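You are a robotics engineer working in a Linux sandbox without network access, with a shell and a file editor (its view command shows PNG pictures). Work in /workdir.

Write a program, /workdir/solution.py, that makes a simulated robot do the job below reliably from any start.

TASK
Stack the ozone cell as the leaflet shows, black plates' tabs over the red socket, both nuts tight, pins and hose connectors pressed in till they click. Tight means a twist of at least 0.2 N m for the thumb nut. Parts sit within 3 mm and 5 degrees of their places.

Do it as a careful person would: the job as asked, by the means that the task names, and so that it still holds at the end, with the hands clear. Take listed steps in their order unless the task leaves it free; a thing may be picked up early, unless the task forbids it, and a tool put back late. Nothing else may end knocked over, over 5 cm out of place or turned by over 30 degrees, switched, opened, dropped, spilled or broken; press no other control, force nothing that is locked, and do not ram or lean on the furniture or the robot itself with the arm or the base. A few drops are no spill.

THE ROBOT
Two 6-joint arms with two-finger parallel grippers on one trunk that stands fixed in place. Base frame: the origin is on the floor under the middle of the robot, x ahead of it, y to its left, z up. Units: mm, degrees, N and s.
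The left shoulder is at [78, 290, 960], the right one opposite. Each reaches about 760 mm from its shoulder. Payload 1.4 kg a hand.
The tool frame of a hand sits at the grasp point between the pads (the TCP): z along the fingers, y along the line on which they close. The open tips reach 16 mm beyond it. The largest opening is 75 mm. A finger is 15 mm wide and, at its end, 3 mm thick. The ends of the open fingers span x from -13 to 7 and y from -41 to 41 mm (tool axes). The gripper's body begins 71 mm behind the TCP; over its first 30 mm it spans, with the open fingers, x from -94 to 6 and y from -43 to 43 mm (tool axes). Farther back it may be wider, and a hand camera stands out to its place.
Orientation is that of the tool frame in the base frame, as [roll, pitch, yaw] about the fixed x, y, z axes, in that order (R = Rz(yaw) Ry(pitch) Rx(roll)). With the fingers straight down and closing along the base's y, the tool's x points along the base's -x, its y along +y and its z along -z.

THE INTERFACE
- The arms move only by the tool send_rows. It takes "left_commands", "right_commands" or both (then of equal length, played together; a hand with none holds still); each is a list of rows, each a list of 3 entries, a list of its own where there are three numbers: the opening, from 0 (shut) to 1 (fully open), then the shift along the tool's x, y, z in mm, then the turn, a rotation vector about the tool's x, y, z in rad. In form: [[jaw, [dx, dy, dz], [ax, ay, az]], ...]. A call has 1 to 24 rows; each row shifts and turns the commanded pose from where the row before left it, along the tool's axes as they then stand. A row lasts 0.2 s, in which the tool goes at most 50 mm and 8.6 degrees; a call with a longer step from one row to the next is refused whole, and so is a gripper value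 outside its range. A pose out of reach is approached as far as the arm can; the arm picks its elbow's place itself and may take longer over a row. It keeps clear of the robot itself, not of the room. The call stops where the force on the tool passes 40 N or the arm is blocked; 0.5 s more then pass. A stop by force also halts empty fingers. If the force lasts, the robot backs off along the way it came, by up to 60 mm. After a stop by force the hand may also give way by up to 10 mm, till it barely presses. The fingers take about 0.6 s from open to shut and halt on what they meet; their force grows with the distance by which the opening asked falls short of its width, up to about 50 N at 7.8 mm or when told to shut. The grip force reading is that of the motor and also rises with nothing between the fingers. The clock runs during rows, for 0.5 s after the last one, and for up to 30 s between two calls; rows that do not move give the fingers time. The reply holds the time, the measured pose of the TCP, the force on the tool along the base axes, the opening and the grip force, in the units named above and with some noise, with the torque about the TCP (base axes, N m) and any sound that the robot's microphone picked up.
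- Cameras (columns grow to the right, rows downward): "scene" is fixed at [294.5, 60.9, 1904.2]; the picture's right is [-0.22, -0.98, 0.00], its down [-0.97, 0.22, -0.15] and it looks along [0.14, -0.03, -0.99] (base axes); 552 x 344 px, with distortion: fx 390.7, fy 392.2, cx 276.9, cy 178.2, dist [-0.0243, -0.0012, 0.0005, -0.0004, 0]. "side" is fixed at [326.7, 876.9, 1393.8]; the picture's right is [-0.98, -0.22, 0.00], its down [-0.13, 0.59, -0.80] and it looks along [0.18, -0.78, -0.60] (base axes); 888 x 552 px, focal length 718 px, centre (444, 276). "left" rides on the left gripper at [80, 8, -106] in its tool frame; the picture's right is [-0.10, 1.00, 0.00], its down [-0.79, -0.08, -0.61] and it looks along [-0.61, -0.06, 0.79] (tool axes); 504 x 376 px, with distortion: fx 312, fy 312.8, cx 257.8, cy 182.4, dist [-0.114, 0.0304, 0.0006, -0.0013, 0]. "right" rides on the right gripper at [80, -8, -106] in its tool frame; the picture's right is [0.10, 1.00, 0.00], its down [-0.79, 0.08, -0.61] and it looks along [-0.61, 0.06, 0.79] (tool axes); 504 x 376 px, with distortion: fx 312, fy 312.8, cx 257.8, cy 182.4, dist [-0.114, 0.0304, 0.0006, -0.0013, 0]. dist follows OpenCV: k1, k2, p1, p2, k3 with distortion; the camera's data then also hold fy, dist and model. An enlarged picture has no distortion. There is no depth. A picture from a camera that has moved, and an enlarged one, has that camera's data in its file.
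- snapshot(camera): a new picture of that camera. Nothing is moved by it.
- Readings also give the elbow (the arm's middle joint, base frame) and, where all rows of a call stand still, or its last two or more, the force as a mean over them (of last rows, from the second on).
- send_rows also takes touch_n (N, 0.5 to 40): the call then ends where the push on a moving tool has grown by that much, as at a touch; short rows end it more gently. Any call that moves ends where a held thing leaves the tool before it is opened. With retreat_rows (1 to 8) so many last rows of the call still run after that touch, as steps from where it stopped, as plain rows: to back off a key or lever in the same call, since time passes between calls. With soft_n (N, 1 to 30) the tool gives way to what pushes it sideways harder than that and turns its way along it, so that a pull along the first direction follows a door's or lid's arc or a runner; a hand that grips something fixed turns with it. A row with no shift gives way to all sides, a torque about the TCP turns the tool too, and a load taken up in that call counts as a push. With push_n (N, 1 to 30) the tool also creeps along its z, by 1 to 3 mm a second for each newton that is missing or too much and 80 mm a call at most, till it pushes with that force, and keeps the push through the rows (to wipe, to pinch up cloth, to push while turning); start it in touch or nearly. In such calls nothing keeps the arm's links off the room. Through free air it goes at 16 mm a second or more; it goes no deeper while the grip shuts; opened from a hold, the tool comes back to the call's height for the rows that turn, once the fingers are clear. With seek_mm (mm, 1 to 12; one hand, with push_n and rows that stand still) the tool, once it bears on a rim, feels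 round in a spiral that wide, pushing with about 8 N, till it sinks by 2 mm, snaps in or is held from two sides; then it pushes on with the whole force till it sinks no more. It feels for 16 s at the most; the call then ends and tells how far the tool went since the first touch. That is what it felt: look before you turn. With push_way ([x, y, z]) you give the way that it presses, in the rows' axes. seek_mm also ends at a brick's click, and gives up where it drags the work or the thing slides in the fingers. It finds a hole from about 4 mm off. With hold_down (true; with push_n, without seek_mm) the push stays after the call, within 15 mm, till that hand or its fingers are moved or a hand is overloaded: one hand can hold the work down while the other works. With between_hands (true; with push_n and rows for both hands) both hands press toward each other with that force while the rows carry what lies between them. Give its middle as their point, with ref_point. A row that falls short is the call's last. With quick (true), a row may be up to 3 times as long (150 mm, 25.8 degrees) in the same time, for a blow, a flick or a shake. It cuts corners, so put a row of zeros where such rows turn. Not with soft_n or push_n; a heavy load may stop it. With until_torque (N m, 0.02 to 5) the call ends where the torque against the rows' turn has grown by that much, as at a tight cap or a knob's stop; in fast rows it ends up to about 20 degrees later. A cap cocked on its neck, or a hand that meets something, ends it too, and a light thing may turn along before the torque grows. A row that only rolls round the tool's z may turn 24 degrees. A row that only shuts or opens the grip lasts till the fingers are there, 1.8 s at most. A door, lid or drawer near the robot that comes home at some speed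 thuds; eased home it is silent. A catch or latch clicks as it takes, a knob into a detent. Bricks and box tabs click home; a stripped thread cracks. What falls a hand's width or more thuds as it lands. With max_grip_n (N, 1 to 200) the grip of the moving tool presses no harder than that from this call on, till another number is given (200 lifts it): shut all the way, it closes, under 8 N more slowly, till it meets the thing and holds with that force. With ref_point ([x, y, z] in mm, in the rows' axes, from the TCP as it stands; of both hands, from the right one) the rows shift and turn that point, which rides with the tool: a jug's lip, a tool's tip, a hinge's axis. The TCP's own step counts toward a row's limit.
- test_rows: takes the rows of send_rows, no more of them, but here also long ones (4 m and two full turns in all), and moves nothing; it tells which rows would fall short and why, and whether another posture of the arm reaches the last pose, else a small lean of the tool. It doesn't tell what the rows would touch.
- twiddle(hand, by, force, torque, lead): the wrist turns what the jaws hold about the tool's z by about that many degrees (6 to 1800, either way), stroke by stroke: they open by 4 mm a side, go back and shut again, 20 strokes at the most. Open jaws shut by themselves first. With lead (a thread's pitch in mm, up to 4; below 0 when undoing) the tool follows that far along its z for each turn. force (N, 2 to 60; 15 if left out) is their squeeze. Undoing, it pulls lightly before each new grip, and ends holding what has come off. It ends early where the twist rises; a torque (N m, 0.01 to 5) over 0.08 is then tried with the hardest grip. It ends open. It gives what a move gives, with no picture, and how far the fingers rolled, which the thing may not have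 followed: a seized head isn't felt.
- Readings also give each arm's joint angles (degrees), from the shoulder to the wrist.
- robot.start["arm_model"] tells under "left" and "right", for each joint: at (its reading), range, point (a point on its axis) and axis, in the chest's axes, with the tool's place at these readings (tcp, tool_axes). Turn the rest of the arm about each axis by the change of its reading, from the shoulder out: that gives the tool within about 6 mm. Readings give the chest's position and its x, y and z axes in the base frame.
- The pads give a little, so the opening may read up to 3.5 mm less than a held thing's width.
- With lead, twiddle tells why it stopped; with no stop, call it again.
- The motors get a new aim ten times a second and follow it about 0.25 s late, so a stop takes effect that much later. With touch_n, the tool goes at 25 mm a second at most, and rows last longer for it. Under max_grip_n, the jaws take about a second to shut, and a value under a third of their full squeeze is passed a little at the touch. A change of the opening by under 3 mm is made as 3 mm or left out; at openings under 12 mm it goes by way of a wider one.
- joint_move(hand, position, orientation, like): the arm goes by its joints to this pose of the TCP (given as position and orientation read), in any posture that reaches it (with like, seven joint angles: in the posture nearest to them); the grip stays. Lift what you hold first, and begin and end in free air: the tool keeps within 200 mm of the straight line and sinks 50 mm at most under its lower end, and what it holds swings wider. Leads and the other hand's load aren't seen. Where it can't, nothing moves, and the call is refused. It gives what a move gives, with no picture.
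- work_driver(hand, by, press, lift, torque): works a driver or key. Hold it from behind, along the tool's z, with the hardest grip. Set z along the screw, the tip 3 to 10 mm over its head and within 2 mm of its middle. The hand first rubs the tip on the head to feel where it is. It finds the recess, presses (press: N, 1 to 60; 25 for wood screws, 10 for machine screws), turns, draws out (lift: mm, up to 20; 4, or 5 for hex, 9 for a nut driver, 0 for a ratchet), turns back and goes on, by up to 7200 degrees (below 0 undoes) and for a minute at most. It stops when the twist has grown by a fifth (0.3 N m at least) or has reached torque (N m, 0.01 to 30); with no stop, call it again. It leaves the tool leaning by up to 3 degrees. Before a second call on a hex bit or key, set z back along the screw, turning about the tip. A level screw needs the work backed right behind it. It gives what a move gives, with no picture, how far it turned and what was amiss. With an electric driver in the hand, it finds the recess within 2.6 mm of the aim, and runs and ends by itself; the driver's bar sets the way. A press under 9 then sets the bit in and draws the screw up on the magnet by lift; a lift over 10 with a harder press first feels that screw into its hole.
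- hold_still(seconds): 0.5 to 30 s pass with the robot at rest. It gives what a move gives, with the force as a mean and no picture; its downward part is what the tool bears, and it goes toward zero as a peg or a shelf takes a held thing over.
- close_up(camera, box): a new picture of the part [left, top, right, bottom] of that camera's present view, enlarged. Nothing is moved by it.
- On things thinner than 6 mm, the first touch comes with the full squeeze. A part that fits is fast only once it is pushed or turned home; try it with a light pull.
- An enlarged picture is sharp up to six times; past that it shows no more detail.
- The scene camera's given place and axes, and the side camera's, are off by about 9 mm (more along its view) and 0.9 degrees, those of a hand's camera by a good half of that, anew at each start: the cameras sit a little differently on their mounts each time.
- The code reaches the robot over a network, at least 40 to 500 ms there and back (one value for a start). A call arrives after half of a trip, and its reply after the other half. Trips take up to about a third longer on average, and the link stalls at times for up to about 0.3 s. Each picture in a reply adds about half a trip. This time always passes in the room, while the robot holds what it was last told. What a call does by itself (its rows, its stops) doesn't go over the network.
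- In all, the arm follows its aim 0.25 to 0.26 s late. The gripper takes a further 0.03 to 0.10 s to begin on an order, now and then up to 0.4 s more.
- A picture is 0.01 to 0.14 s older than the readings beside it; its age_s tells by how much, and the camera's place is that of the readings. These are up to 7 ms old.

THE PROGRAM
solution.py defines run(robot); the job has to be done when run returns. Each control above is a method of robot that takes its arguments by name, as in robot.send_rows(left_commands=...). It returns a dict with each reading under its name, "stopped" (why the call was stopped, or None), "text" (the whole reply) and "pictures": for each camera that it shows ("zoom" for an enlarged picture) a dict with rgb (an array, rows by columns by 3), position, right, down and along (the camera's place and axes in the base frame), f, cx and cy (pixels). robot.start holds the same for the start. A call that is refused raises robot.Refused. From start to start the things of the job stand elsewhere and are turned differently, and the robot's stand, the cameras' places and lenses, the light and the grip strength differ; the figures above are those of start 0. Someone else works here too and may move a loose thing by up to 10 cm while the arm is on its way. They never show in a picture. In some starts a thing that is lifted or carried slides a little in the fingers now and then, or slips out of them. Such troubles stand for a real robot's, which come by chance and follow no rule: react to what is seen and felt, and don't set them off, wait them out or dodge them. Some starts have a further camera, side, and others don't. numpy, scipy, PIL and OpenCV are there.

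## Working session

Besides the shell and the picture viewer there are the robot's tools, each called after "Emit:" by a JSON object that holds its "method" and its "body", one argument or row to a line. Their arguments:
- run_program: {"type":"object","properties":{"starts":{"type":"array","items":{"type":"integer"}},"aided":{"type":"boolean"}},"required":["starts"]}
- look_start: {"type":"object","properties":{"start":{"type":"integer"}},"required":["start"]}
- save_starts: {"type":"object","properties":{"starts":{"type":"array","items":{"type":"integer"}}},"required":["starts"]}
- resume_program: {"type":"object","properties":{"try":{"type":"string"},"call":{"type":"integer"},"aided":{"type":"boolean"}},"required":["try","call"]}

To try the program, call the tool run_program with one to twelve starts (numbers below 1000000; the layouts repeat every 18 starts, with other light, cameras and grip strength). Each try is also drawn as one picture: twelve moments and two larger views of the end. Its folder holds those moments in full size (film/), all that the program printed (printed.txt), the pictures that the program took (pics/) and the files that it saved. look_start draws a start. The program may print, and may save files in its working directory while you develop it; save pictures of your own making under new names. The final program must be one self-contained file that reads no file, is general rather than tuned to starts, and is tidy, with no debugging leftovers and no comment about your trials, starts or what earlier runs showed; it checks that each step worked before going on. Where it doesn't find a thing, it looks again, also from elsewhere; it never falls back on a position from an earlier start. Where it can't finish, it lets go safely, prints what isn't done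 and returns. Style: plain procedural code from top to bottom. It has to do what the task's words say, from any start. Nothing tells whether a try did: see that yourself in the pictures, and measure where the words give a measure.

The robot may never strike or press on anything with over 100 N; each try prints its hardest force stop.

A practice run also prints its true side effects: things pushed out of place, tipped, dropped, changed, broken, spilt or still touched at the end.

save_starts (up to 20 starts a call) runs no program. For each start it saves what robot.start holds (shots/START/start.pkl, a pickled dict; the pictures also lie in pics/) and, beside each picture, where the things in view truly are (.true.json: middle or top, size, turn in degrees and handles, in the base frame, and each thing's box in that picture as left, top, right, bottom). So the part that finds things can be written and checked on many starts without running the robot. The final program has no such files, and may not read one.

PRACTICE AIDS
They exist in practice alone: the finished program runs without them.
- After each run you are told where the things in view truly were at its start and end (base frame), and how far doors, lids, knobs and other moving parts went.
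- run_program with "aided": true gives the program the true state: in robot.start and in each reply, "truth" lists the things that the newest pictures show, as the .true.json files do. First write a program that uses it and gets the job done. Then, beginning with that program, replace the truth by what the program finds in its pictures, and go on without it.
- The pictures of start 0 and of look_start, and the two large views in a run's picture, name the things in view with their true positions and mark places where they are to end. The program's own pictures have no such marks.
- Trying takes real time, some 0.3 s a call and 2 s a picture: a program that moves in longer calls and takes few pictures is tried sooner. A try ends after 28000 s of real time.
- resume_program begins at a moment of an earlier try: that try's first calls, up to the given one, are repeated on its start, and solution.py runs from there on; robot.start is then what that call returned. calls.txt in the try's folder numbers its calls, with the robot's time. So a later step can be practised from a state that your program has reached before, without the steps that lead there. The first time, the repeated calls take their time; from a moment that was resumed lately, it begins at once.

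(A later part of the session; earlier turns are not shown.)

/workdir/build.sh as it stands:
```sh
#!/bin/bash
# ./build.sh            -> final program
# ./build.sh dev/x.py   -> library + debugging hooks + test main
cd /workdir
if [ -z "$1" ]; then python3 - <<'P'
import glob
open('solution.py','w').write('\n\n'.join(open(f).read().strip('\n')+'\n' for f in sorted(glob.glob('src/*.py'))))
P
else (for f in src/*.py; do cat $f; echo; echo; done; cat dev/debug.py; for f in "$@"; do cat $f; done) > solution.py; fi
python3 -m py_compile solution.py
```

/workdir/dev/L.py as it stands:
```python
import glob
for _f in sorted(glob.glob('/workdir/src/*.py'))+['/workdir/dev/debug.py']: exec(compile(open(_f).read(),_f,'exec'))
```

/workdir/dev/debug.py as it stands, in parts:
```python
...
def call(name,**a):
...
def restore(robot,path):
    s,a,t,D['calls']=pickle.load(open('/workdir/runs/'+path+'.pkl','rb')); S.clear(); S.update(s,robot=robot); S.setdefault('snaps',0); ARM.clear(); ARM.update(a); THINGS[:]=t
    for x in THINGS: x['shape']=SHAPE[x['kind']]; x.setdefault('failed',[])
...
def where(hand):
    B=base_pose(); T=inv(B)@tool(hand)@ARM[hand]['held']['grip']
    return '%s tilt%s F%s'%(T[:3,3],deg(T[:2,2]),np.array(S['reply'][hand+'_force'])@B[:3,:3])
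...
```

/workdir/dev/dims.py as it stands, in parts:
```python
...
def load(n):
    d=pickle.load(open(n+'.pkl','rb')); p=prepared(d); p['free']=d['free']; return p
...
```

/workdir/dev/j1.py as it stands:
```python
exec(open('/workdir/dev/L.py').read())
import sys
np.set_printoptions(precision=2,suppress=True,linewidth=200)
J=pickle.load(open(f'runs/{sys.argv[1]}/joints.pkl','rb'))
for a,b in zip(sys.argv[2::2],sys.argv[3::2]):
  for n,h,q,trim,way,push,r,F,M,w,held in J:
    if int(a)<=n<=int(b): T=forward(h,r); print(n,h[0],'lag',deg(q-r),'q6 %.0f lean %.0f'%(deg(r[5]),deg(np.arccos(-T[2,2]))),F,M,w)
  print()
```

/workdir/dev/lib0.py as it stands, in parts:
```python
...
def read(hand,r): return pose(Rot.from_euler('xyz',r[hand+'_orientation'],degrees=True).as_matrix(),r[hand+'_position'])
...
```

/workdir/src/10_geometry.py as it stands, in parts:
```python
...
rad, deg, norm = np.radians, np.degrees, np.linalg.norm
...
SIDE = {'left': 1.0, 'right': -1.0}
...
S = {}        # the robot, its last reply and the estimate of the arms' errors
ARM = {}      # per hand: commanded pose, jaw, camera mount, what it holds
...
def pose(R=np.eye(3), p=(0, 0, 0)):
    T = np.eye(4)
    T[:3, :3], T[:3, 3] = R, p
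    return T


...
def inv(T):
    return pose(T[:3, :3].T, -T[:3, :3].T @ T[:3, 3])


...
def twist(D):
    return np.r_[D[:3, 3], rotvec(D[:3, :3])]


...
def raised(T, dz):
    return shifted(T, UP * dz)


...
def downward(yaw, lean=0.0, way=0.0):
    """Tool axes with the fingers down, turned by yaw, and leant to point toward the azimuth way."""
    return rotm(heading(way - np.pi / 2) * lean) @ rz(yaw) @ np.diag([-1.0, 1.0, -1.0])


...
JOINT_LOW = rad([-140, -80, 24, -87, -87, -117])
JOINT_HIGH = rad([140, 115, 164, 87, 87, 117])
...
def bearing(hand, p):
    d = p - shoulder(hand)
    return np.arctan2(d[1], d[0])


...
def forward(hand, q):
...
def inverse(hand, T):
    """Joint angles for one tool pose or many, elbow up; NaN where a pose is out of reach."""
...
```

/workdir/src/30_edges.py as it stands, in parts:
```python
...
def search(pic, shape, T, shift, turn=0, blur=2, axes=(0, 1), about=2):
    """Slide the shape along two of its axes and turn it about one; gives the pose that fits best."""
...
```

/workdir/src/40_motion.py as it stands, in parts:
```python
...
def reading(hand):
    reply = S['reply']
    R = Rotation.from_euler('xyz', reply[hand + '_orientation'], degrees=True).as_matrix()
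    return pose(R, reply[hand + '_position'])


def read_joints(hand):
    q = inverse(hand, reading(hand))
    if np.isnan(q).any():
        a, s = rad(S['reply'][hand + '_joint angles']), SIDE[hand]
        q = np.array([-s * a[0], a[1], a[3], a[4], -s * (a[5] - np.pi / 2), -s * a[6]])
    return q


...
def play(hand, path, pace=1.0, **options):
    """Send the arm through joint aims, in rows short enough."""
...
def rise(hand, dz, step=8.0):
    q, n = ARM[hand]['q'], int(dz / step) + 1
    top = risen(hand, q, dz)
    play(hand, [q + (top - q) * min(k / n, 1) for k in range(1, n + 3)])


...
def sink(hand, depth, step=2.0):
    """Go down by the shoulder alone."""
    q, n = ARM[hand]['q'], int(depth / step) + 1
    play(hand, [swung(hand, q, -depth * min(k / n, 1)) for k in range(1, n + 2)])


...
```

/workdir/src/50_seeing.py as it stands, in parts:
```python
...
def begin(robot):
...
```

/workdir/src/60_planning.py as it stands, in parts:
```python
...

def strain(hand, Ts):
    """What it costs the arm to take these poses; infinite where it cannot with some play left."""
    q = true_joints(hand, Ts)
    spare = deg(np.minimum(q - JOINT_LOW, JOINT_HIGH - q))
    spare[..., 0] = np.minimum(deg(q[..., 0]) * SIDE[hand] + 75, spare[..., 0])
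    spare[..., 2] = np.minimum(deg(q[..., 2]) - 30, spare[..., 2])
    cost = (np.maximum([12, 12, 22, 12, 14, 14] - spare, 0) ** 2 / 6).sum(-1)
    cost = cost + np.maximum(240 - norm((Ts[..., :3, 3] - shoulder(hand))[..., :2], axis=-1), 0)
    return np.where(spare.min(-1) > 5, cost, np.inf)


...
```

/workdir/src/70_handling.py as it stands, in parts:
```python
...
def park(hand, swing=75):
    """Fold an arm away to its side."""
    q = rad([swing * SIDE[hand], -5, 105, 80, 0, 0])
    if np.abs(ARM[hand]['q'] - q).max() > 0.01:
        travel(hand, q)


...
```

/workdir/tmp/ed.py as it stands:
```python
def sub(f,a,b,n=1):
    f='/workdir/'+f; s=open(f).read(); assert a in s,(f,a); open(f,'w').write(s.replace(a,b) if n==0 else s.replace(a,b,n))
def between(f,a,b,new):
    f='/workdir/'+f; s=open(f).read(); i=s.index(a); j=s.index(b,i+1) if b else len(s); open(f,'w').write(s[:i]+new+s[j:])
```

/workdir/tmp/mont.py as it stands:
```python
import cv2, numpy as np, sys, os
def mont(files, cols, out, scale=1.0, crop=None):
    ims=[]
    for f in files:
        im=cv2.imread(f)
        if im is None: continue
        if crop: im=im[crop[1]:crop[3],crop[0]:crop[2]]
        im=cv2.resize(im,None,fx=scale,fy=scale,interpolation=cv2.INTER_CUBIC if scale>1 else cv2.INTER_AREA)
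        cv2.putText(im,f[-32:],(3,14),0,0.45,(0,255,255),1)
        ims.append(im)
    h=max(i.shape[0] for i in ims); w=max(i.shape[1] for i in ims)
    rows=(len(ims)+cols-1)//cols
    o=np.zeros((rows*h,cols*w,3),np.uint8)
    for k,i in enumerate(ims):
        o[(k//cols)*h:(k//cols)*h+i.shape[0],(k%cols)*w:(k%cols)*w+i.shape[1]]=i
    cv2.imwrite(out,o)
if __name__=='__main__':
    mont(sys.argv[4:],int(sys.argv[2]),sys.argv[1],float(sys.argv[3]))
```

```bash
cd /workdir && python3 dev/j1.py 042_start58 826 887 | grep ' r ' | cut -c1-120;  python3 dev/j1.py 042_start58 757 795 | cut -c1-120; python3 - <<'P'
exec(open('/workdir/dev/L.py').read())
restore(None,'042_start58/ck_16')
for h in SIDE: print(h,deg(ARM[h]['q']),deg(read_joints(h)),(ARM[h]['sent']-reading(h))[:3,3], S['reply'][h+'_joint angles'])
for n in (896,922,974,1034):
    d=pickle.load(open(f'runs/042_start58/p{n}.pkl','rb')); print(n,deg(d['q']),forward(d['hand'],d['q'])[:3,3])
P
```

```text
827 r lag [-56.69 -19.18   5.98  41.12 -11.96  -2.95] q6 3 lean 30 [0.6, -0.5, -0.3] [-0.02, -0.04, 0.0] 30.5
828 r lag [-2.21  0.09  2.63 -1.24 -1.32 -0.81] q6 1 lean 2 [0.9, -1.8, 0.5] [0.02, 0.06, -0.01] 30.5
860 r lag [-1.47  1.46  1.5  -1.47 -0.13 -0.97] q6 1 lean 2 [-0.8, -0.4, 0.6] [0.01, -0.03, -0.01] 30.5
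758 r lag [-18.21  -6.99   7.82   3.99  -0.37   2.78] q6 -3 lean 5 [1.1, -1.8, 1.1] [0.0, -0.02, 0.02] 29.4
759 r lag [-0.97  1.54  0.76 -0.52 -1.32 -0.67] q6 1 lean 2 [0.6, -0.2, 1.8] [0.0, 0.0, 0.01] 29.4
760 l lag [ 0.93  0.75  0.49 -0.63 -0.39  1.33] q6 -1 lean 1 [-0.5, 0.7, 0.4] [-0.01, 0.01, -0.02] 75.0
762 l lag [-61.5   15.82   0.68 -15.73  -0.2   39.37] q6 48 lean 1 [-0.6, 0.9, 2.1] [0.01, 0.04, 0.0] 75.0
763 l lag [-0.92  0.45 -1.13  0.1  -0.51  0.61] q6 87 lean 3 [-0.2, 1.8, 0.1] [0.0, 0.01, 0.0] 75.0
764 l lag [ 0.07 -0.44  0.02 -0.08 -0.01 -0.34] q6 87 lean 3 [0.1, -0.2, -0.8] [0.0, -0.01, 0.01] 75.0
766 l lag [ 96.44 -16.78   2.68  12.62   0.16 -48.35] q6 48 lean 1 [2.3, 0.0, 1.0] [-0.02, -0.02, -0.01] 75.0
767 l lag [15.15 -1.7   0.3   1.63  0.28 -6.05] q6 6 lean 0 [0.0, 0.7, 1.1] [0.06, 0.01, -0.05] 75.0
768 l lag [ 1.6   1.1  -0.2   0.09  0.31  0.7 ] q6 -1 lean 1 [-1.0, 1.6, 0.7] [0.01, -0.01, 0.0] 75.0
770 r lag [-0.23  1.25  0.7  -0.76 -1.01 -0.43] q6 0 lean 2 [-0.2, -1.0, 0.8] [0.04, 0.03, 0.01] 29.4
778 r lag [-0.17  1.25  0.68 -0.84 -1.01 -0.37] q6 0 lean 1 [-0.9, -0.6, -0.4] [-0.03, 0.03, 0.01] 74.6
780 r lag [-0.37 -0.48 -0.19 -0.66 -0.05 -0.59] q6 84 lean 2 [2.3, 1.4, 0.2] [-0.02, 0.02, -0.03] 74.6
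781 r lag [-0.34 -0.55 -0.12 -0.76 -0.06 -0.58] q6 84 lean 2 [-0.1, -0.6, 0.7] [-0.04, 0.01, 0.0] 74.6
784 r lag [-0.28 -0.55 -0.19 -0.69  0.04 -0.51] q6 84 lean 2 [0.0, 0.9, 0.4] [0.0, 0.03, 0.03] 74.6
786 r lag [ 0.14 -0.4  -0.25 -0.02 -0.51 -0.1 ] q6 84 lean 3 [-2.6, -0.5, -0.9] [-0.01, -0.02, 0.02] 74.6
789 r lag [ 0.14 -0.57  0.09 -0.11 -0.5  -0.3 ] q6 85 lean 3 [0.9, 0.3, 1.0] [0.02, 0.01, -0.01] 30.1
791 r lag [ 0.1   0.05 -1.1   0.18 -0.94 -0.19] q6 111 lean 26 [-1.8, 0.5, -0.5] [-0.05, -0.02, -0.03] 30.1
794 r lag [ 0.2  -0.31 -0.42 -0.18 -0.42  0.09] q6 111 lean 26 [0.1, -0.7, -0.1] [0.0, 0.0, 0.04] 30.1
795 r lag [ 0.13 -0.   -0.14 -0.08 -0.01  0.33] q6 111 lean 27 [-0.1, -1.0, 0.9] [0.09, -0.03, 0.02] 30.1

left [-22.7  37.2  75.1  67.8   5.1  68. ] [-23.   37.6  74.7  68.2   4.8  67.8] [ 2.1  3.3 11.5] [23.0, 37.5, 0.0, 74.8, 68.2, 85.1, -67.8]
right [-135.   -5.  105.   80.    0.    0.] [-133.6   -6.7  103.8   81.4    0.1    0.9] [-4.3  3.5 -9. ] [-133.6, -6.7, 0.0, 103.8, 81.4, 90.1, 0.9]
896 [ 47.4  23.5 118.9  34.6   6.6  67.2] [259.6 -51.7 800. ]
922 [ 46.9  18.1 118.1  36.4   6.3  66.6] [269.2 -44.8 831.6]
974 [ 56.5  13.3 132.3 -16.6  20.1  15.6] [332.3  28.1 867.8]
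1034 [ 53.5  16.8 118.1   8.3  13.6  17.3] [332.2  23.1 866.1]
```

```bash
cd /workdir; cat > dev/t2.py <<'P'
def run(robot):
    begin(robot)
    hand='right'
    def test(hand,Ts):
        poses=[ARM[hand]['sent']]+Ts
        moves=[twist(inv(a)@b) for a,b in zip(poses,poses[1:])]
        rows=[[1.0,m[:3].tolist(),m[3:].tolist()] for m in moves]
        return robot.test_rows(**{hand+'_commands':rows})['text']
    park('left')
    q=rad([47.4,23.5,118.9,34.6,6.6,67.2]); T=forward(hand,q)
    path=[forward(hand,ARM[hand]['q']+(q-ARM[hand]['q'])*s) for s in np.linspace(0,1,8)[1:]]
    print(test(hand,path+[raised(T,-d) for d in range(5,70,5)]))
    print(deg(inverse(hand,raised(T,-45))), T[:3,:3])
    play(hand,[inverse(hand,raised(T,60)),q,q,q])
    for k in range(5):
        try: sink(hand,6,1)
        except Trouble as t: print(t)
        print(k,deg(ARM[hand]['q']-read_joints(hand)),reading(hand)[:3,3],S['reply']['right_force'])
    print(S['reply']['text'])
    rise(hand,80); rise(hand,1)
    print('up',deg(ARM[hand]['q']-read_joints(hand)))
    U=raised(reading(hand),10)
    r=call('joint_move',hand=hand,position=U[:3,3].tolist(),orientation=Rotation.from_matrix(U[:3,:3]).as_euler('xyz',degrees=True).tolist())
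    print(r['text'],U[:3,3])
    ARM[hand].update(q=inverse(hand,U),sent=U)
    park(hand); rise(hand,1)
    print('parked',deg(ARM[hand]['q']-read_joints(hand)))
P
./build.sh dev/t2.py
```

```text
(no output)
```

Emit:
{"method": "run_program", "body": {
  "starts": [58]
}}

```text
start 58: the program ran to its end; ended at 35 s after 15 calls; force stops 0; side effects: none; picture: runs/043_start58/film.png
truly, at the start (base frame, mm): cell gasket middle [331.0, 463.0, 759.0], turned -96.0 degrees; anode plate middle [498.0, 463.0, 758.0], turned -96.0 degrees; cell gasket middle [414.0, 455.0, 759.0], turned -96.0 degrees; cathode plate middle [580.0, 455.0, 758.0], turned -96.0 degrees; cell gasket middle [290.0, -145.0, 759.0], turned -87.0 degrees; anode plate middle [538.0, -117.0, 758.0], turned -87.0 degrees; cell gasket middle [373.0, -141.0, 759.0], turned -87.0 degrees; cathode plate middle [455.0, -120.0, 758.0], turned -87.0 degrees; cell gasket middle [599.0, 72.0, 759.0], turned -92.0 degrees; end plate middle [610.0, 254.0, 749.0], turned -69.0 degrees; spacer bush middle [353.0, -16.0, 745.0], turned 19.0 degrees; spacer bush middle [392.0, 295.0, 745.0], turned 89.0 degrees; thumb nut middle [283.0, 110.0, 748.0], turned -84.0 degrees; hose connector middle [250.0, 2.0, 748.0], turned 168.0 degrees; red terminal pin middle [428.0, -310.0, 787.0], turned 158.0 degrees; thumb nut middle [276.0, 215.0, 748.0], turned -101.0 degrees
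truly, at the end (base frame, mm): cell gasket middle [331.0, 463.0, 759.0], turned -96.0 degrees; anode plate middle [498.0, 463.0, 758.0], turned -96.0 degrees; cell gasket middle [414.0, 455.0, 759.0], turned -96.0 degrees; cathode plate middle [580.0, 455.0, 758.0], turned -96.0 degrees; cell gasket middle [290.0, -145.0, 759.0], turned -87.0 degrees; anode plate middle [538.0, -117.0, 758.0], turned -87.0 degrees; cell gasket middle [373.0, -141.0, 759.0], turned -87.0 degrees; cathode plate middle [455.0, -120.0, 758.0], turned -87.0 degrees; cell gasket middle [599.0, 72.0, 759.0], turned -92.0 degrees; end plate middle [610.0, 254.0, 749.0], turned -69.0 degrees; spacer bush middle [353.0, -16.0, 745.0], turned 19.0 degrees; spacer bush middle [392.0, 295.0, 745.0], turned 89.0 degrees; thumb nut middle [283.0, 110.0, 748.0], turned -84.0 degrees; hose connector middle [250.0, 2.0, 748.0], turned 168.0 degrees; red terminal pin middle [428.0, -310.0, 787.0], turned 158.0 degrees; thumb nut middle [276.0, 215.0, 748.0], turned -101.0 degrees
right hand would fall short: row 15, 16, 17, 18, 19, 20 (row 15: the arm would meet the robot's body; short by 5.0 mm and 0.0 degrees; no clear posture reaches the last pose from here; it does with the tool turned by [-6.0, 14.0, -1.0] degrees about the base axes)
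[ 47.4  30.5 121.4  25.1   6.6  67.2] [[-0.9  0.3  0.1]
 [ 0.3  0.9 -0. ]
 [-0.1  0.  -1. ]]
0 [-0.2 -0.2 -0.2  0.2  0.  -0.2] [255.9 -54.1 792.5] [-0.9, -1.3, 0.8]
1 [-0.2 -0.2 -0.1  0.1  0.1 -0.2] [253.7 -56.3 787.3] [-0.5, -0.8, 0.8]
2 [-0.1 -0.  -0.4  0.4  0.2 -0.1] [251.6 -59.  781.9] [-0.4, -0.1, 0.4]
3 [-0.3 -0.  -0.4  0.3 -0.2 -0.2] [249.  -61.5 776.4] [0.3, 0.1, 1.1]
4 [-0.2 -0.2 -0.4  0.2 -0.2 -0.2] [245.9 -65.4 770. ] [-0.4, -0.4, 1.3]
clock: 21.8
left_position: [113.3, 498.0, 999.9]
left_orientation: [179.7, 0.2, -105.0]
left_force: [-0.4, 0.4, 0.4]
left_moment: [-0.03, -0.01, 0.04]
left_grip_width: 75.0
left_grip_force: 0.1
left_joint angles: [-74.8, -5.1, 0.0, 104.9, 80.0, 90.3, 0.2]
left_elbow: [59.1, 297.0, 1223.0]
right_position: [245.9, -65.4, 770.0]
right_orientation: [-174.7, 5.1, 160.6]
right_force: [-0.4, -0.4, 1.3]
right_moment: [-0.01, 0.0, 0.02]
right_grip_width: 75.0
right_grip_force: 0.0
right_joint angles: [47.6, 29.3, 0.0, 119.2, 34.5, 96.7, 67.4]
right_elbow: [160.0, -190.1, 1190.0]
right joints allow a turn about the tool's z of: [50.0, -120.0]
chest position: [0.0, -0.0, 960.2]
chest axes: [[1.0, 0.0, 0.0], [0.0, 1.0, 0.0], [0.0, 0.0, 1.0]]
up [-0.2 -0.   0.1 -0.1 -0.2 -0.2]
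clock: 27.6
left_position: [113.2, 497.9, 999.9]
left_orientation: [179.7, 0.2, -104.9]
left_force: [-0.7, 1.5, 0.7]
left_moment: [0.02, 0.02, 0.04]
left_grip_width: 75.0
left_grip_force: 0.1
left_joint angles: [-74.8, -5.1, 0.0, 104.9, 80.0, 90.3, 0.2]
left_elbow: [59.1, 297.0, 1223.0]
right_position: [246.3, -65.2, 859.3]
right_orientation: [-174.4, 5.0, 160.6]
right_force: [-0.1, 0.2, -0.8]
right_moment: [0.0, -0.09, 0.01]
right_grip_width: 75.0
right_grip_force: 0.1
right_joint angles: [47.5, 18.1, 0.0, 111.2, 53.8, 96.7, 67.3]
right_elbow: [128.9, -225.1, 1211.0]
chest position: [0.0, -0.0, 960.2]
chest axes: [[1.0, 0.0, 0.0], [0.0, 1.0, 0.0], [0.0, 0.0, 1.0]] [248.3 -63.1 863.7]
parked [ 0.2  0.5 -0.7  0.4  0.   0.3]
```

```bash
cd /workdir && cat src/10_geometry.py | sed -n 1,167p | grep -n -A12 -E "^def (downward|bearing|reach_to|shoulder|inverse)" | head -90; cat > dev/t3.py <<'P'
def run(robot):
    import re
    begin(robot)
    hand='right'
    park('left')
    play(hand,[rad([10,20,90,60,0,0])]*2)
    out=[]
    for z in (748,800,870):
      for y in (-300,-200,-130,-60,0,60,130):
        for roll in (-105,-70,-35,0,35,70,105):
          for lean in (-30,0,30):
            if z>750 and (lean or y in(-300,-130,130)): continue
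            Ts=[]
            for x in range(380,179,-10):
                p=np.array([x,y,z],float); way=bearing(hand,p)
                Ts.append(pose(downward(way+rad(roll),rad(lean),way),p))
            q=inverse(hand,np.array(Ts)); ok=((q>JOINT_LOW)&(q<JOINT_HIGH)).all(1)
            if not ok[0]: continue
            Ts=Ts[:ok.argmin() if not ok.all() else None]
            path=[forward(hand,ARM[hand]['q']+(q[0]-ARM[hand]['q'])*s) for s in (0.33,0.66)]
            poses=[ARM[hand]['sent']]+path+Ts
            moves=[twist(inv(a)@b) for a,b in zip(poses,poses[1:])]
            rows=[[1.0,m[:3].tolist(),m[3:].tolist()] for m in moves]
            t=robot.test_rows(**{hand+'_commands':rows})['text']
            m=re.search(r'short: row (\d+)',t)
            out.append((z,y,roll,lean,np.array(Ts),int(m.group(1))-3 if m else None,t[:200]))
    pickle.dump(out,open('body.pkl','wb'))
    print(len(out))
P
./build.sh dev/t3.py
```

```text
107:def downward(yaw, lean=0.0, way=0.0):
108-    """Tool axes with the fingers down, turned by yaw, and leant to point toward the azimuth way."""
109-    return rotm(heading(way - np.pi / 2) * lean) @ rz(yaw) @ np.diag([-1.0, 1.0, -1.0])
110-
111-
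112-# ---------------------------------------------------------------- kinematics
113-
114-JOINT_LOW = rad([-140, -80, 24, -87, -87, -117])
115-JOINT_HIGH = rad([140, 115, 164, 87, 87, 117])
116-
117-
118:def shoulder(hand):
119-    return np.array([60.0, 300.0 * SIDE[hand], 960.0])
120-
121-
122:def bearing(hand, p):
123-    d = p - shoulder(hand)
124-    return np.arctan2(d[1], d[0])
125-
126-
127:def reach_to(hand, p):
128-    return norm((p - shoulder(hand))[:2])
129-
130-
131-def forward(hand, q):
132-    R = rz(q[0])
133-    p = shoulder(hand) + R @ [20, 0, 0]
134-    for angle, link in zip(q[1:4], ([0, 0, 264], [-60, 0, 245], [0, 0, 74])):
135-        R = R @ ry(angle)
136-        p = p + R @ link
137-    R = R @ rx(q[4]) @ rz(q[5])
138-    return pose(R, p + R @ [44, 0, 166.4])
139-
--
141:def inverse(hand, T):
142-    """Joint angles for one tool pose or many, elbow up; NaN where a pose is out of reach."""
143-    R = T[..., :3, :3]
144-    w = R @ [-44, 0, -166.4] + T[..., :3, 3] - shoulder(hand)
145-    turn = np.arctan2(w[..., 1], w[..., 0])
146-    c, s = np.cos(turn)[..., None], np.sin(turn)[..., None]
147-    ahead, aside = c * R[..., 0, :] + s * R[..., 1, :], c * R[..., 1, :] - s * R[..., 0, :]
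148-    pitch = np.arctan2(ahead[..., 2], R[..., 2, 2]) % (2 * np.pi)
149-    r, z = np.hypot(w[..., 0], w[..., 1]) - 20 - 74 * np.sin(pitch), w[..., 2] - 74 * np.cos(pitch)
150-    fore = np.hypot(60, 245)
151-    c = (r * r + z * z - 264 ** 2 - fore ** 2) / (2 * 264 * fore)
152-    bend = np.where(np.abs(c) <= 1, np.arccos(c.clip(-1, 1)), np.nan)
153-    upper = np.arctan2(r, z) - np.arctan2(fore * np.sin(bend), 264 + fore * c)
```

Emit:
{"method": "run_program", "body": {
  "starts": [58]
}}

```text
start 58: the program ran to its end; ended at 53 s after 169 calls; force stops 0; side effects: none; picture: runs/044_start58/film.png
truly, at the start (base frame, mm): cell gasket middle [331.0, 463.0, 759.0], turned -96.0 degrees; anode plate middle [498.0, 463.0, 758.0], turned -96.0 degrees; cell gasket middle [414.0, 455.0, 759.0], turned -96.0 degrees; cathode plate middle [580.0, 455.0, 758.0], turned -96.0 degrees; cell gasket middle [290.0, -145.0, 759.0], turned -87.0 degrees; anode plate middle [538.0, -117.0, 758.0], turned -87.0 degrees; cell gasket middle [373.0, -141.0, 759.0], turned -87.0 degrees; cathode plate middle [455.0, -120.0, 758.0], turned -87.0 degrees; cell gasket middle [599.0, 72.0, 759.0], turned -92.0 degrees; end plate middle [610.0, 254.0, 749.0], turned -69.0 degrees; spacer bush middle [353.0, -16.0, 745.0], turned 19.0 degrees; spacer bush middle [392.0, 295.0, 745.0], turned 89.0 degrees; thumb nut middle [283.0, 110.0, 748.0], turned -84.0 degrees; hose connector middle [250.0, 2.0, 748.0], turned 168.0 degrees; red terminal pin middle [428.0, -310.0, 787.0], turned 158.0 degrees; thumb nut middle [276.0, 215.0, 748.0], turned -101.0 degrees
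truly, at the end (base frame, mm): cell gasket middle [331.0, 463.0, 759.0], turned -96.0 degrees; anode plate middle [498.0, 463.0, 758.0], turned -96.0 degrees; cell gasket middle [414.0, 455.0, 759.0], turned -96.0 degrees; cathode plate middle [580.0, 455.0, 758.0], turned -96.0 degrees; cell gasket middle [290.0, -145.0, 759.0], turned -87.0 degrees; anode plate middle [538.0, -117.0, 758.0], turned -87.0 degrees; cell gasket middle [373.0, -141.0, 759.0], turned -87.0 degrees; cathode plate middle [455.0, -120.0, 758.0], turned -87.0 degrees; cell gasket middle [599.0, 72.0, 759.0], turned -92.0 degrees; end plate middle [610.0, 254.0, 749.0], turned -69.0 degrees; spacer bush middle [353.0, -16.0, 745.0], turned 19.0 degrees; spacer bush middle [392.0, 295.0, 745.0], turned 89.0 degrees; thumb nut middle [283.0, 110.0, 748.0], turned -84.0 degrees; hose connector middle [250.0, 2.0, 748.0], turned 168.0 degrees; red terminal pin middle [428.0, -310.0, 787.0], turned 158.0 degrees; thumb nut middle [276.0, 215.0, 748.0], turned -101.0 degrees
166
```

```bash
cd /workdir && cat > dev/body.py <<'P'
exec(open('/workdir/dev/L.py').read())
out=pickle.load(open('runs/044_start58/body.pkl','rb'))
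import collections
print(collections.Counter(o[6].split('(')[1].split(':')[1].split(';')[0] if '(' in o[6] else 'ok' for o in out))
tab=collections.defaultdict(dict)
for z,y,roll,lean,Ts,k,t in out:
    tab[z,lean,y][roll]=('%4d'%Ts[k][0,3] if k is not None and k>=0 else '  !!' if k is not None else '(%d'%Ts[-1][0,3])
for key in sorted(tab): print(key,' '.join('%5s'%tab[key].get(r,'.') for r in (-105,-70,-35,0,35,70,105)))
P
python3 dev/body.py
```

```text
Counter({" the arm would meet the robot's body": 139, 'ok': 27})
(748, -30, -300)   200   190  (180  (180  (180   190   200
(748, -30, -200)   190   190  (180   180   190   210   230
(748, -30, -130)   190   200  (180     .   200   230   240
(748, 0, -300)   240   220   240   250   230   220   240
(748, 0, -200)   220   230   250   240   220   230   260
(748, 0, -130)   220   240   250   220   220   250   270
(748, 0, -60)   230   240   240   210   220   260   270
(748, 0, 0)   230   240   240   210   230   260   260
(748, 0, 60)   230   250   240   220   230   260   260
(748, 0, 130)   240     .     .     .     .     .   260
(748, 30, -300)  (340  (320   300   310  (300  (320  (340
(748, 30, -200)  (320  (300   300   290  (280  (300  (320
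(748, 30, -130)  (280   290   300   280   240   270   280
(748, 30, -60)   270   290   290   250   240   270   280
(748, 30, 0)   270   290   280   230   240   280   280
(748, 30, 60)   270   290   280   230   250   280   270
(748, 30, 130)   270   280   270   230   250   280   270
(800, 0, -200)   220   200  (180   200   220   230   260
(800, 0, -60)   200  (180   190   210   220   260   270
(800, 0, 0)   200  (180   190   210   230   260   260
(800, 0, 60)   200  (180   200   220   230   260   260
(870, 0, -200)   200   180  (180   190   200   200   190
(870, 0, -60)   190  (180   180   190   200   190  (180
(870, 0, 0)   190  (180   180   200   200   190  (180
(870, 0, 60)   180  (180     .     .     .   190  (180
```

```bash
cd /workdir && cat >> dev/body.py <<'P'
from scipy.optimize import differential_evolution as de
T=np.concatenate([o[4][:(o[5]+1 if o[5] is not None else None)] for o in out]); bad=np.concatenate([np.arange(len(o[4][:(o[5]+1 if o[5] is not None else None)]))==(o[5] if o[5] is not None else -1) for o in out])
K=np.array([[80,0,-106],[-50,0,-90],[-44,0,-166.]])
def gap(p,T):
    W=K@T[:,:3,:3].transpose(0,2,1)+T[:,None,:3,3]
    d=np.minimum(np.hypot(np.maximum(W[...,0]-p[0],0),np.maximum(W[...,2]-p[1],0)),W[...,0]-p[2])
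    return (d-p[3:6]).min(1)
def loss(p):
    g=gap(p,T); return (np.maximum(g[bad],0)**2).sum()*3+(np.maximum(-g[~bad],0)**2).sum()
r=de(loss,[(60,180),(780,900),(20,120),(10,70),(30,110),(20,100)],seed=1,maxiter=60,tol=1e-3); print(r.x,r.fun)
g=gap(r.x,T); print(np.sort(g[bad])[-12:],np.sort(g[~bad])[:12])
P
python3 dev/body.py | tail -3
```

```text
(870, 0, 60)   180  (180     .     .     .   190  (180
[171.6 899.5  55.6  10.   65.3  31.9] 17729.319108202093
[10.1 10.6 12.9 12.9 12.9 13.2 13.3 14.2 14.7 16.2 18.2 18.5] [-27.5 -25.5 -20.9 -20.7 -19.5 -17.9 -16.3 -16.  -16.  -15.4 -15.2 -15.2]
```

```bash
cd /workdir && cat >> dev/body.py <<'P'
def gap(p,T):
    K=np.array([[80,0,-106],[p[3],0,p[4]],[p[5],0,p[6]]])
    W=K@T[:,:3,:3].transpose(0,2,1)+T[:,None,:3,3]
    d=np.minimum(np.hypot(np.maximum(W[...,0]-p[0],0),np.maximum(W[...,2]-p[1],0)),W[...,0]-p[2])
    return (d-p[7:10]).min(1)
r=de(loss,[(60,180),(780,900),(20,120),(-90,0),(-120,-30),(-90,20),(-260,-100),(10,100),(30,130),(20,130)],seed=1,maxiter=150,tol=1e-3); print(r.x,r.fun)
g=gap(r.x,T); print(np.sort(g[bad])[-12:],np.sort(g[~bad])[:12])
P
time python3 dev/body.py | tail -2
```

```text
[ 172.8  863.7   80.4  -42.5  -51.7   20.  -243.8   10.    61.6   87. ] 4808.743996538466
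[ 4.2  4.2  4.6  5.6  6.   6.8  7.   7.4  8.1  9.6 10.  11.9] [-12.2 -12.  -11.9 -11.9 -11.1 -10.   -9.7  -9.4  -9.3  -8.7  -8.3  -8.1]
real	0m13.622s
user	0m14.223s
sys	0m0.048s
```

```bash
cd /workdir && python3 - <<'P'
import sys; sys.path.insert(0,'tmp')
from ed import *
sub('src/60_planning.py','''def strain(hand, Ts):
    """What it costs the arm to take these poses; infinite where it cannot with some play left."""
''','''def off_body(Ts):
    """How far balls round the camera, the gripper and the wrist stay from the robot's own stand and trunk."""
    x, y, z = np.moveaxis(Ts[..., :3, :] @ np.array([[80, 0, -106, 1], [-42, 0, -52, 1], [20, 0, -244, 1]]).T, -2, 0)
    gap = np.minimum(np.hypot(np.maximum(x - 173, 0), np.maximum(z - 864, 0)), np.maximum(x - 80, 0))
    return (np.hypot(gap, np.maximum(np.abs(y) - 330, 0)) - [10, 62, 87]).min(-1)


def strain(hand, Ts):
    """What it costs the arm to take these poses; infinite where it cannot with some play left."""
''')
sub('src/60_planning.py','''    return np.where(spare.min(-1) > 5, cost, np.inf)''','''    gap = off_body(Ts)
    return np.where((spare.min(-1) > 5) & (gap > 10), cost + 3 * np.maximum(30 - gap, 0), np.inf)''')
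P
grep -E "move|TROUBLE|inspect|drag" runs/042_start56/log.txt | cut -c1-170; echo; grep -E "move|TROUBLE|inspect|drag" runs/042_start55/log.txt | cut -c1-170; python3 tmp/mont.py tmp/a.png 2 1 runs/042_start55/film/00* runs/042_start55/film/11* runs/042_start56/film/00* runs/042_start56/film/11*
```

```text
47 move 0 gasket [496.9 342.9 757. ] l[w10 15/0>15/0 d4]
86 inspect connector (0.24 0.30 0.27 0.55) [628.4 -351.5 742.9] [-0.2 0.9 0.4] <p086>
86 move 1 connector [628.4 -351.5 742.9] r[w16 17/16>45/0 d0]@403,-105,748
105 move 1 black plate [617.7 -235.4 757. ] r[w52 25/-5>25/-5 d10]
134 move 2 gasket [452.6 -246.8 757. ] r[w10 25/0>25/0 d5]
161 move 3 black plate [577.3 358.3 756.8] l[w52 0/-5>0/-5 d0]@495,342,757
183 move 3 grey plate [658.8 374. 757.1] l-drag83(l44,o66)
190 drag 13.0 [2.8 -0.6 4.4] (2.00 0.20 -1.00)
191 drag 20.0 [6.1 0.4 5.5] (2.80 1.00 -0.50)
192 drag 30.0 [4.5 0.6 7.6] (2.50 1.90 1.00)
193 drag 45.3 [6.4 1.8 8.5] (3.30 0.80 0.20)
194 drag 60.5 [6.7 2.3 7.6] (2.00 0.90 1.60)
195 drag 75.8 [5.7 1.7 6.9] (3.20 0.50 2.00)
196 drag 91.0 [5.3 1.5 6.8] (2.70 0.90 2.70)
198 move 3 grey plate [582.7 359.8 757.1] l[w52 30/-5>30/-5 d11]
224 move 4 gasket [414.3 326.3 757.2] l[w10 15/0>15/0 d5]
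251 move 5 black plate [493.9 344.3 757.1] l[w52 20/0>20/0 d6]
274 move 6 gasket [370.5 -252.9 757. ] r[w10 25/0>25/0 d5]
304 move 7 grey plate [535.6 -242. 757.2] r[w52 30/0>30/0 d6]
332 move 8 gasket [622.7 -36.5 756.9] r[w10 40/0>40/0 d5]
356 TROUBLE no end plate can be reached
368 TROUBLE no end plate can be reached
377 TROUBLE no end plate can be reached
386 TROUBLE no end plate can be reached
395 TROUBLE no end plate can be reached
404 TROUBLE no end plate can be reached

43 move 0 gasket [135.9 617.6 756.9] l[w10 10/0>10/0 d4]
77 inspect connector (0.22 0.19 0.20 0.20) [628.7 230.3 748. ] [1. -0.3 0. ] <p077>
77 move 1 black plate [650.2 272.6 756.8] l[w52 30/0>30/0 d7]
102 move 2 gasket [534.1 154.4 757.1] l[w10 5/0>5/0 d4]
129 move 3 grey plate [247. 737.1 757.2] l[w52 0/0>0/0 d6]
156 move 4 gasket [511.4 420.1 756.9] l[w10 0/0>0/0 d5]
179 move 5 black plate [190.3 677.4 757. ] l[w52 0/0>0/0 d5]
204 move 6 gasket [475.7 94.6 757.1] l[w10 0/0>0/0 d4]
233 move 7 grey plate [591.7 212.9 757. ] l[w52 15/5>15/5 d11]
241 TROUBLE the fingers do not get down beside the grey plate
256 move 7 grey plate [591.7 212.9 757. ] l[w52 5/5>5/5 d11]
281 move 8 gasket [77.3 557. 757.3] l[w10 0/0>0/0 d5]
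306 move 9 end plate [383.4 565.8 740.2] l[w52 0/0>0/0 d0]
331 move 10 bush [406.8 203.3 739.9] l[w18 0/0>0/0 d0]
364 move 11 bush [199.9 475.4 740.1] l[w18 0/0>0/0 d0]
401 move 12 nut [286.9 329.2 740. ] l[w26 0/0>0/0 d0]
532 move 13 nut [229.9 358.3 739.9] l[w26 -5/0>-5/0 d0]
677 move 14 red pin [697.8 108.1 746. ] l[w15 50/0>50/0 d0]
712 move 15 black pin [724.5 149. 746. ] l[w15 55/0>55/0 d0]
784 inspect connector (0.33 0.25 0.41 0.27) [619.5 228.8 753.1] [0.9 -0.3 0. ] <p784>
793 inspect connector (0.51 0.25 0.41 0.25) [683.1 9.6 747.9] [-0.6 -0.8 -0. ] <p793>
793 move 16 connector [683.1 9.6 747.9] r[w16 50/0>50/0 d0]@628,-57,748
815 move 16 connector [629.8 -58.4 748. ] l[w16 45/0>-45/0 d0]
875 TROUBLE no connector can be reached
896 inspect connector (0.33 0.28 0.39 0.26) [619.4 228.6 753. ] [0.9 -0.3 0. ] <p896>
896 TROUBLE no connector can be reached
917 inspect connector (0.33 0.28 0.42 0.20) [619.7 228.5 753. ] [0.9 -0.3 0. ] <p917>
917 TROUBLE no connector can be reached
940 inspect connector (0.35 0.19 0.43 0.23) [619.4 228.6 753. ] [0.9 -0.3 0. ] <p940>
940 TROUBLE no connector can be reached
961 inspect connector (0.35 0.25 0.41 0.20) [619.7 228.5 753. ] [0.9 -0.3 0. ] <p961>
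961 TROUBLE no connector can be reached
984 inspect connector (0.33 0.19 0.40 0.24) [619.4 228.6 753. ] [0.9 -0.3 0. ] <p984>
984 TROUBLE no connector can be reached
```

```bash
cd /workdir && python3 tmp/mont.py tmp/b.png 3 0.8 runs/042_start55/p077.jpg runs/042_start55/p784.jpg runs/042_start55/p940.jpg runs/042_start56/p086.jpg $(ls runs/042_start55/p23[3-9].jpg | head -1) $(ls runs/042_start56/p09*.jpg | head -1)
```

```text
(no output)
```

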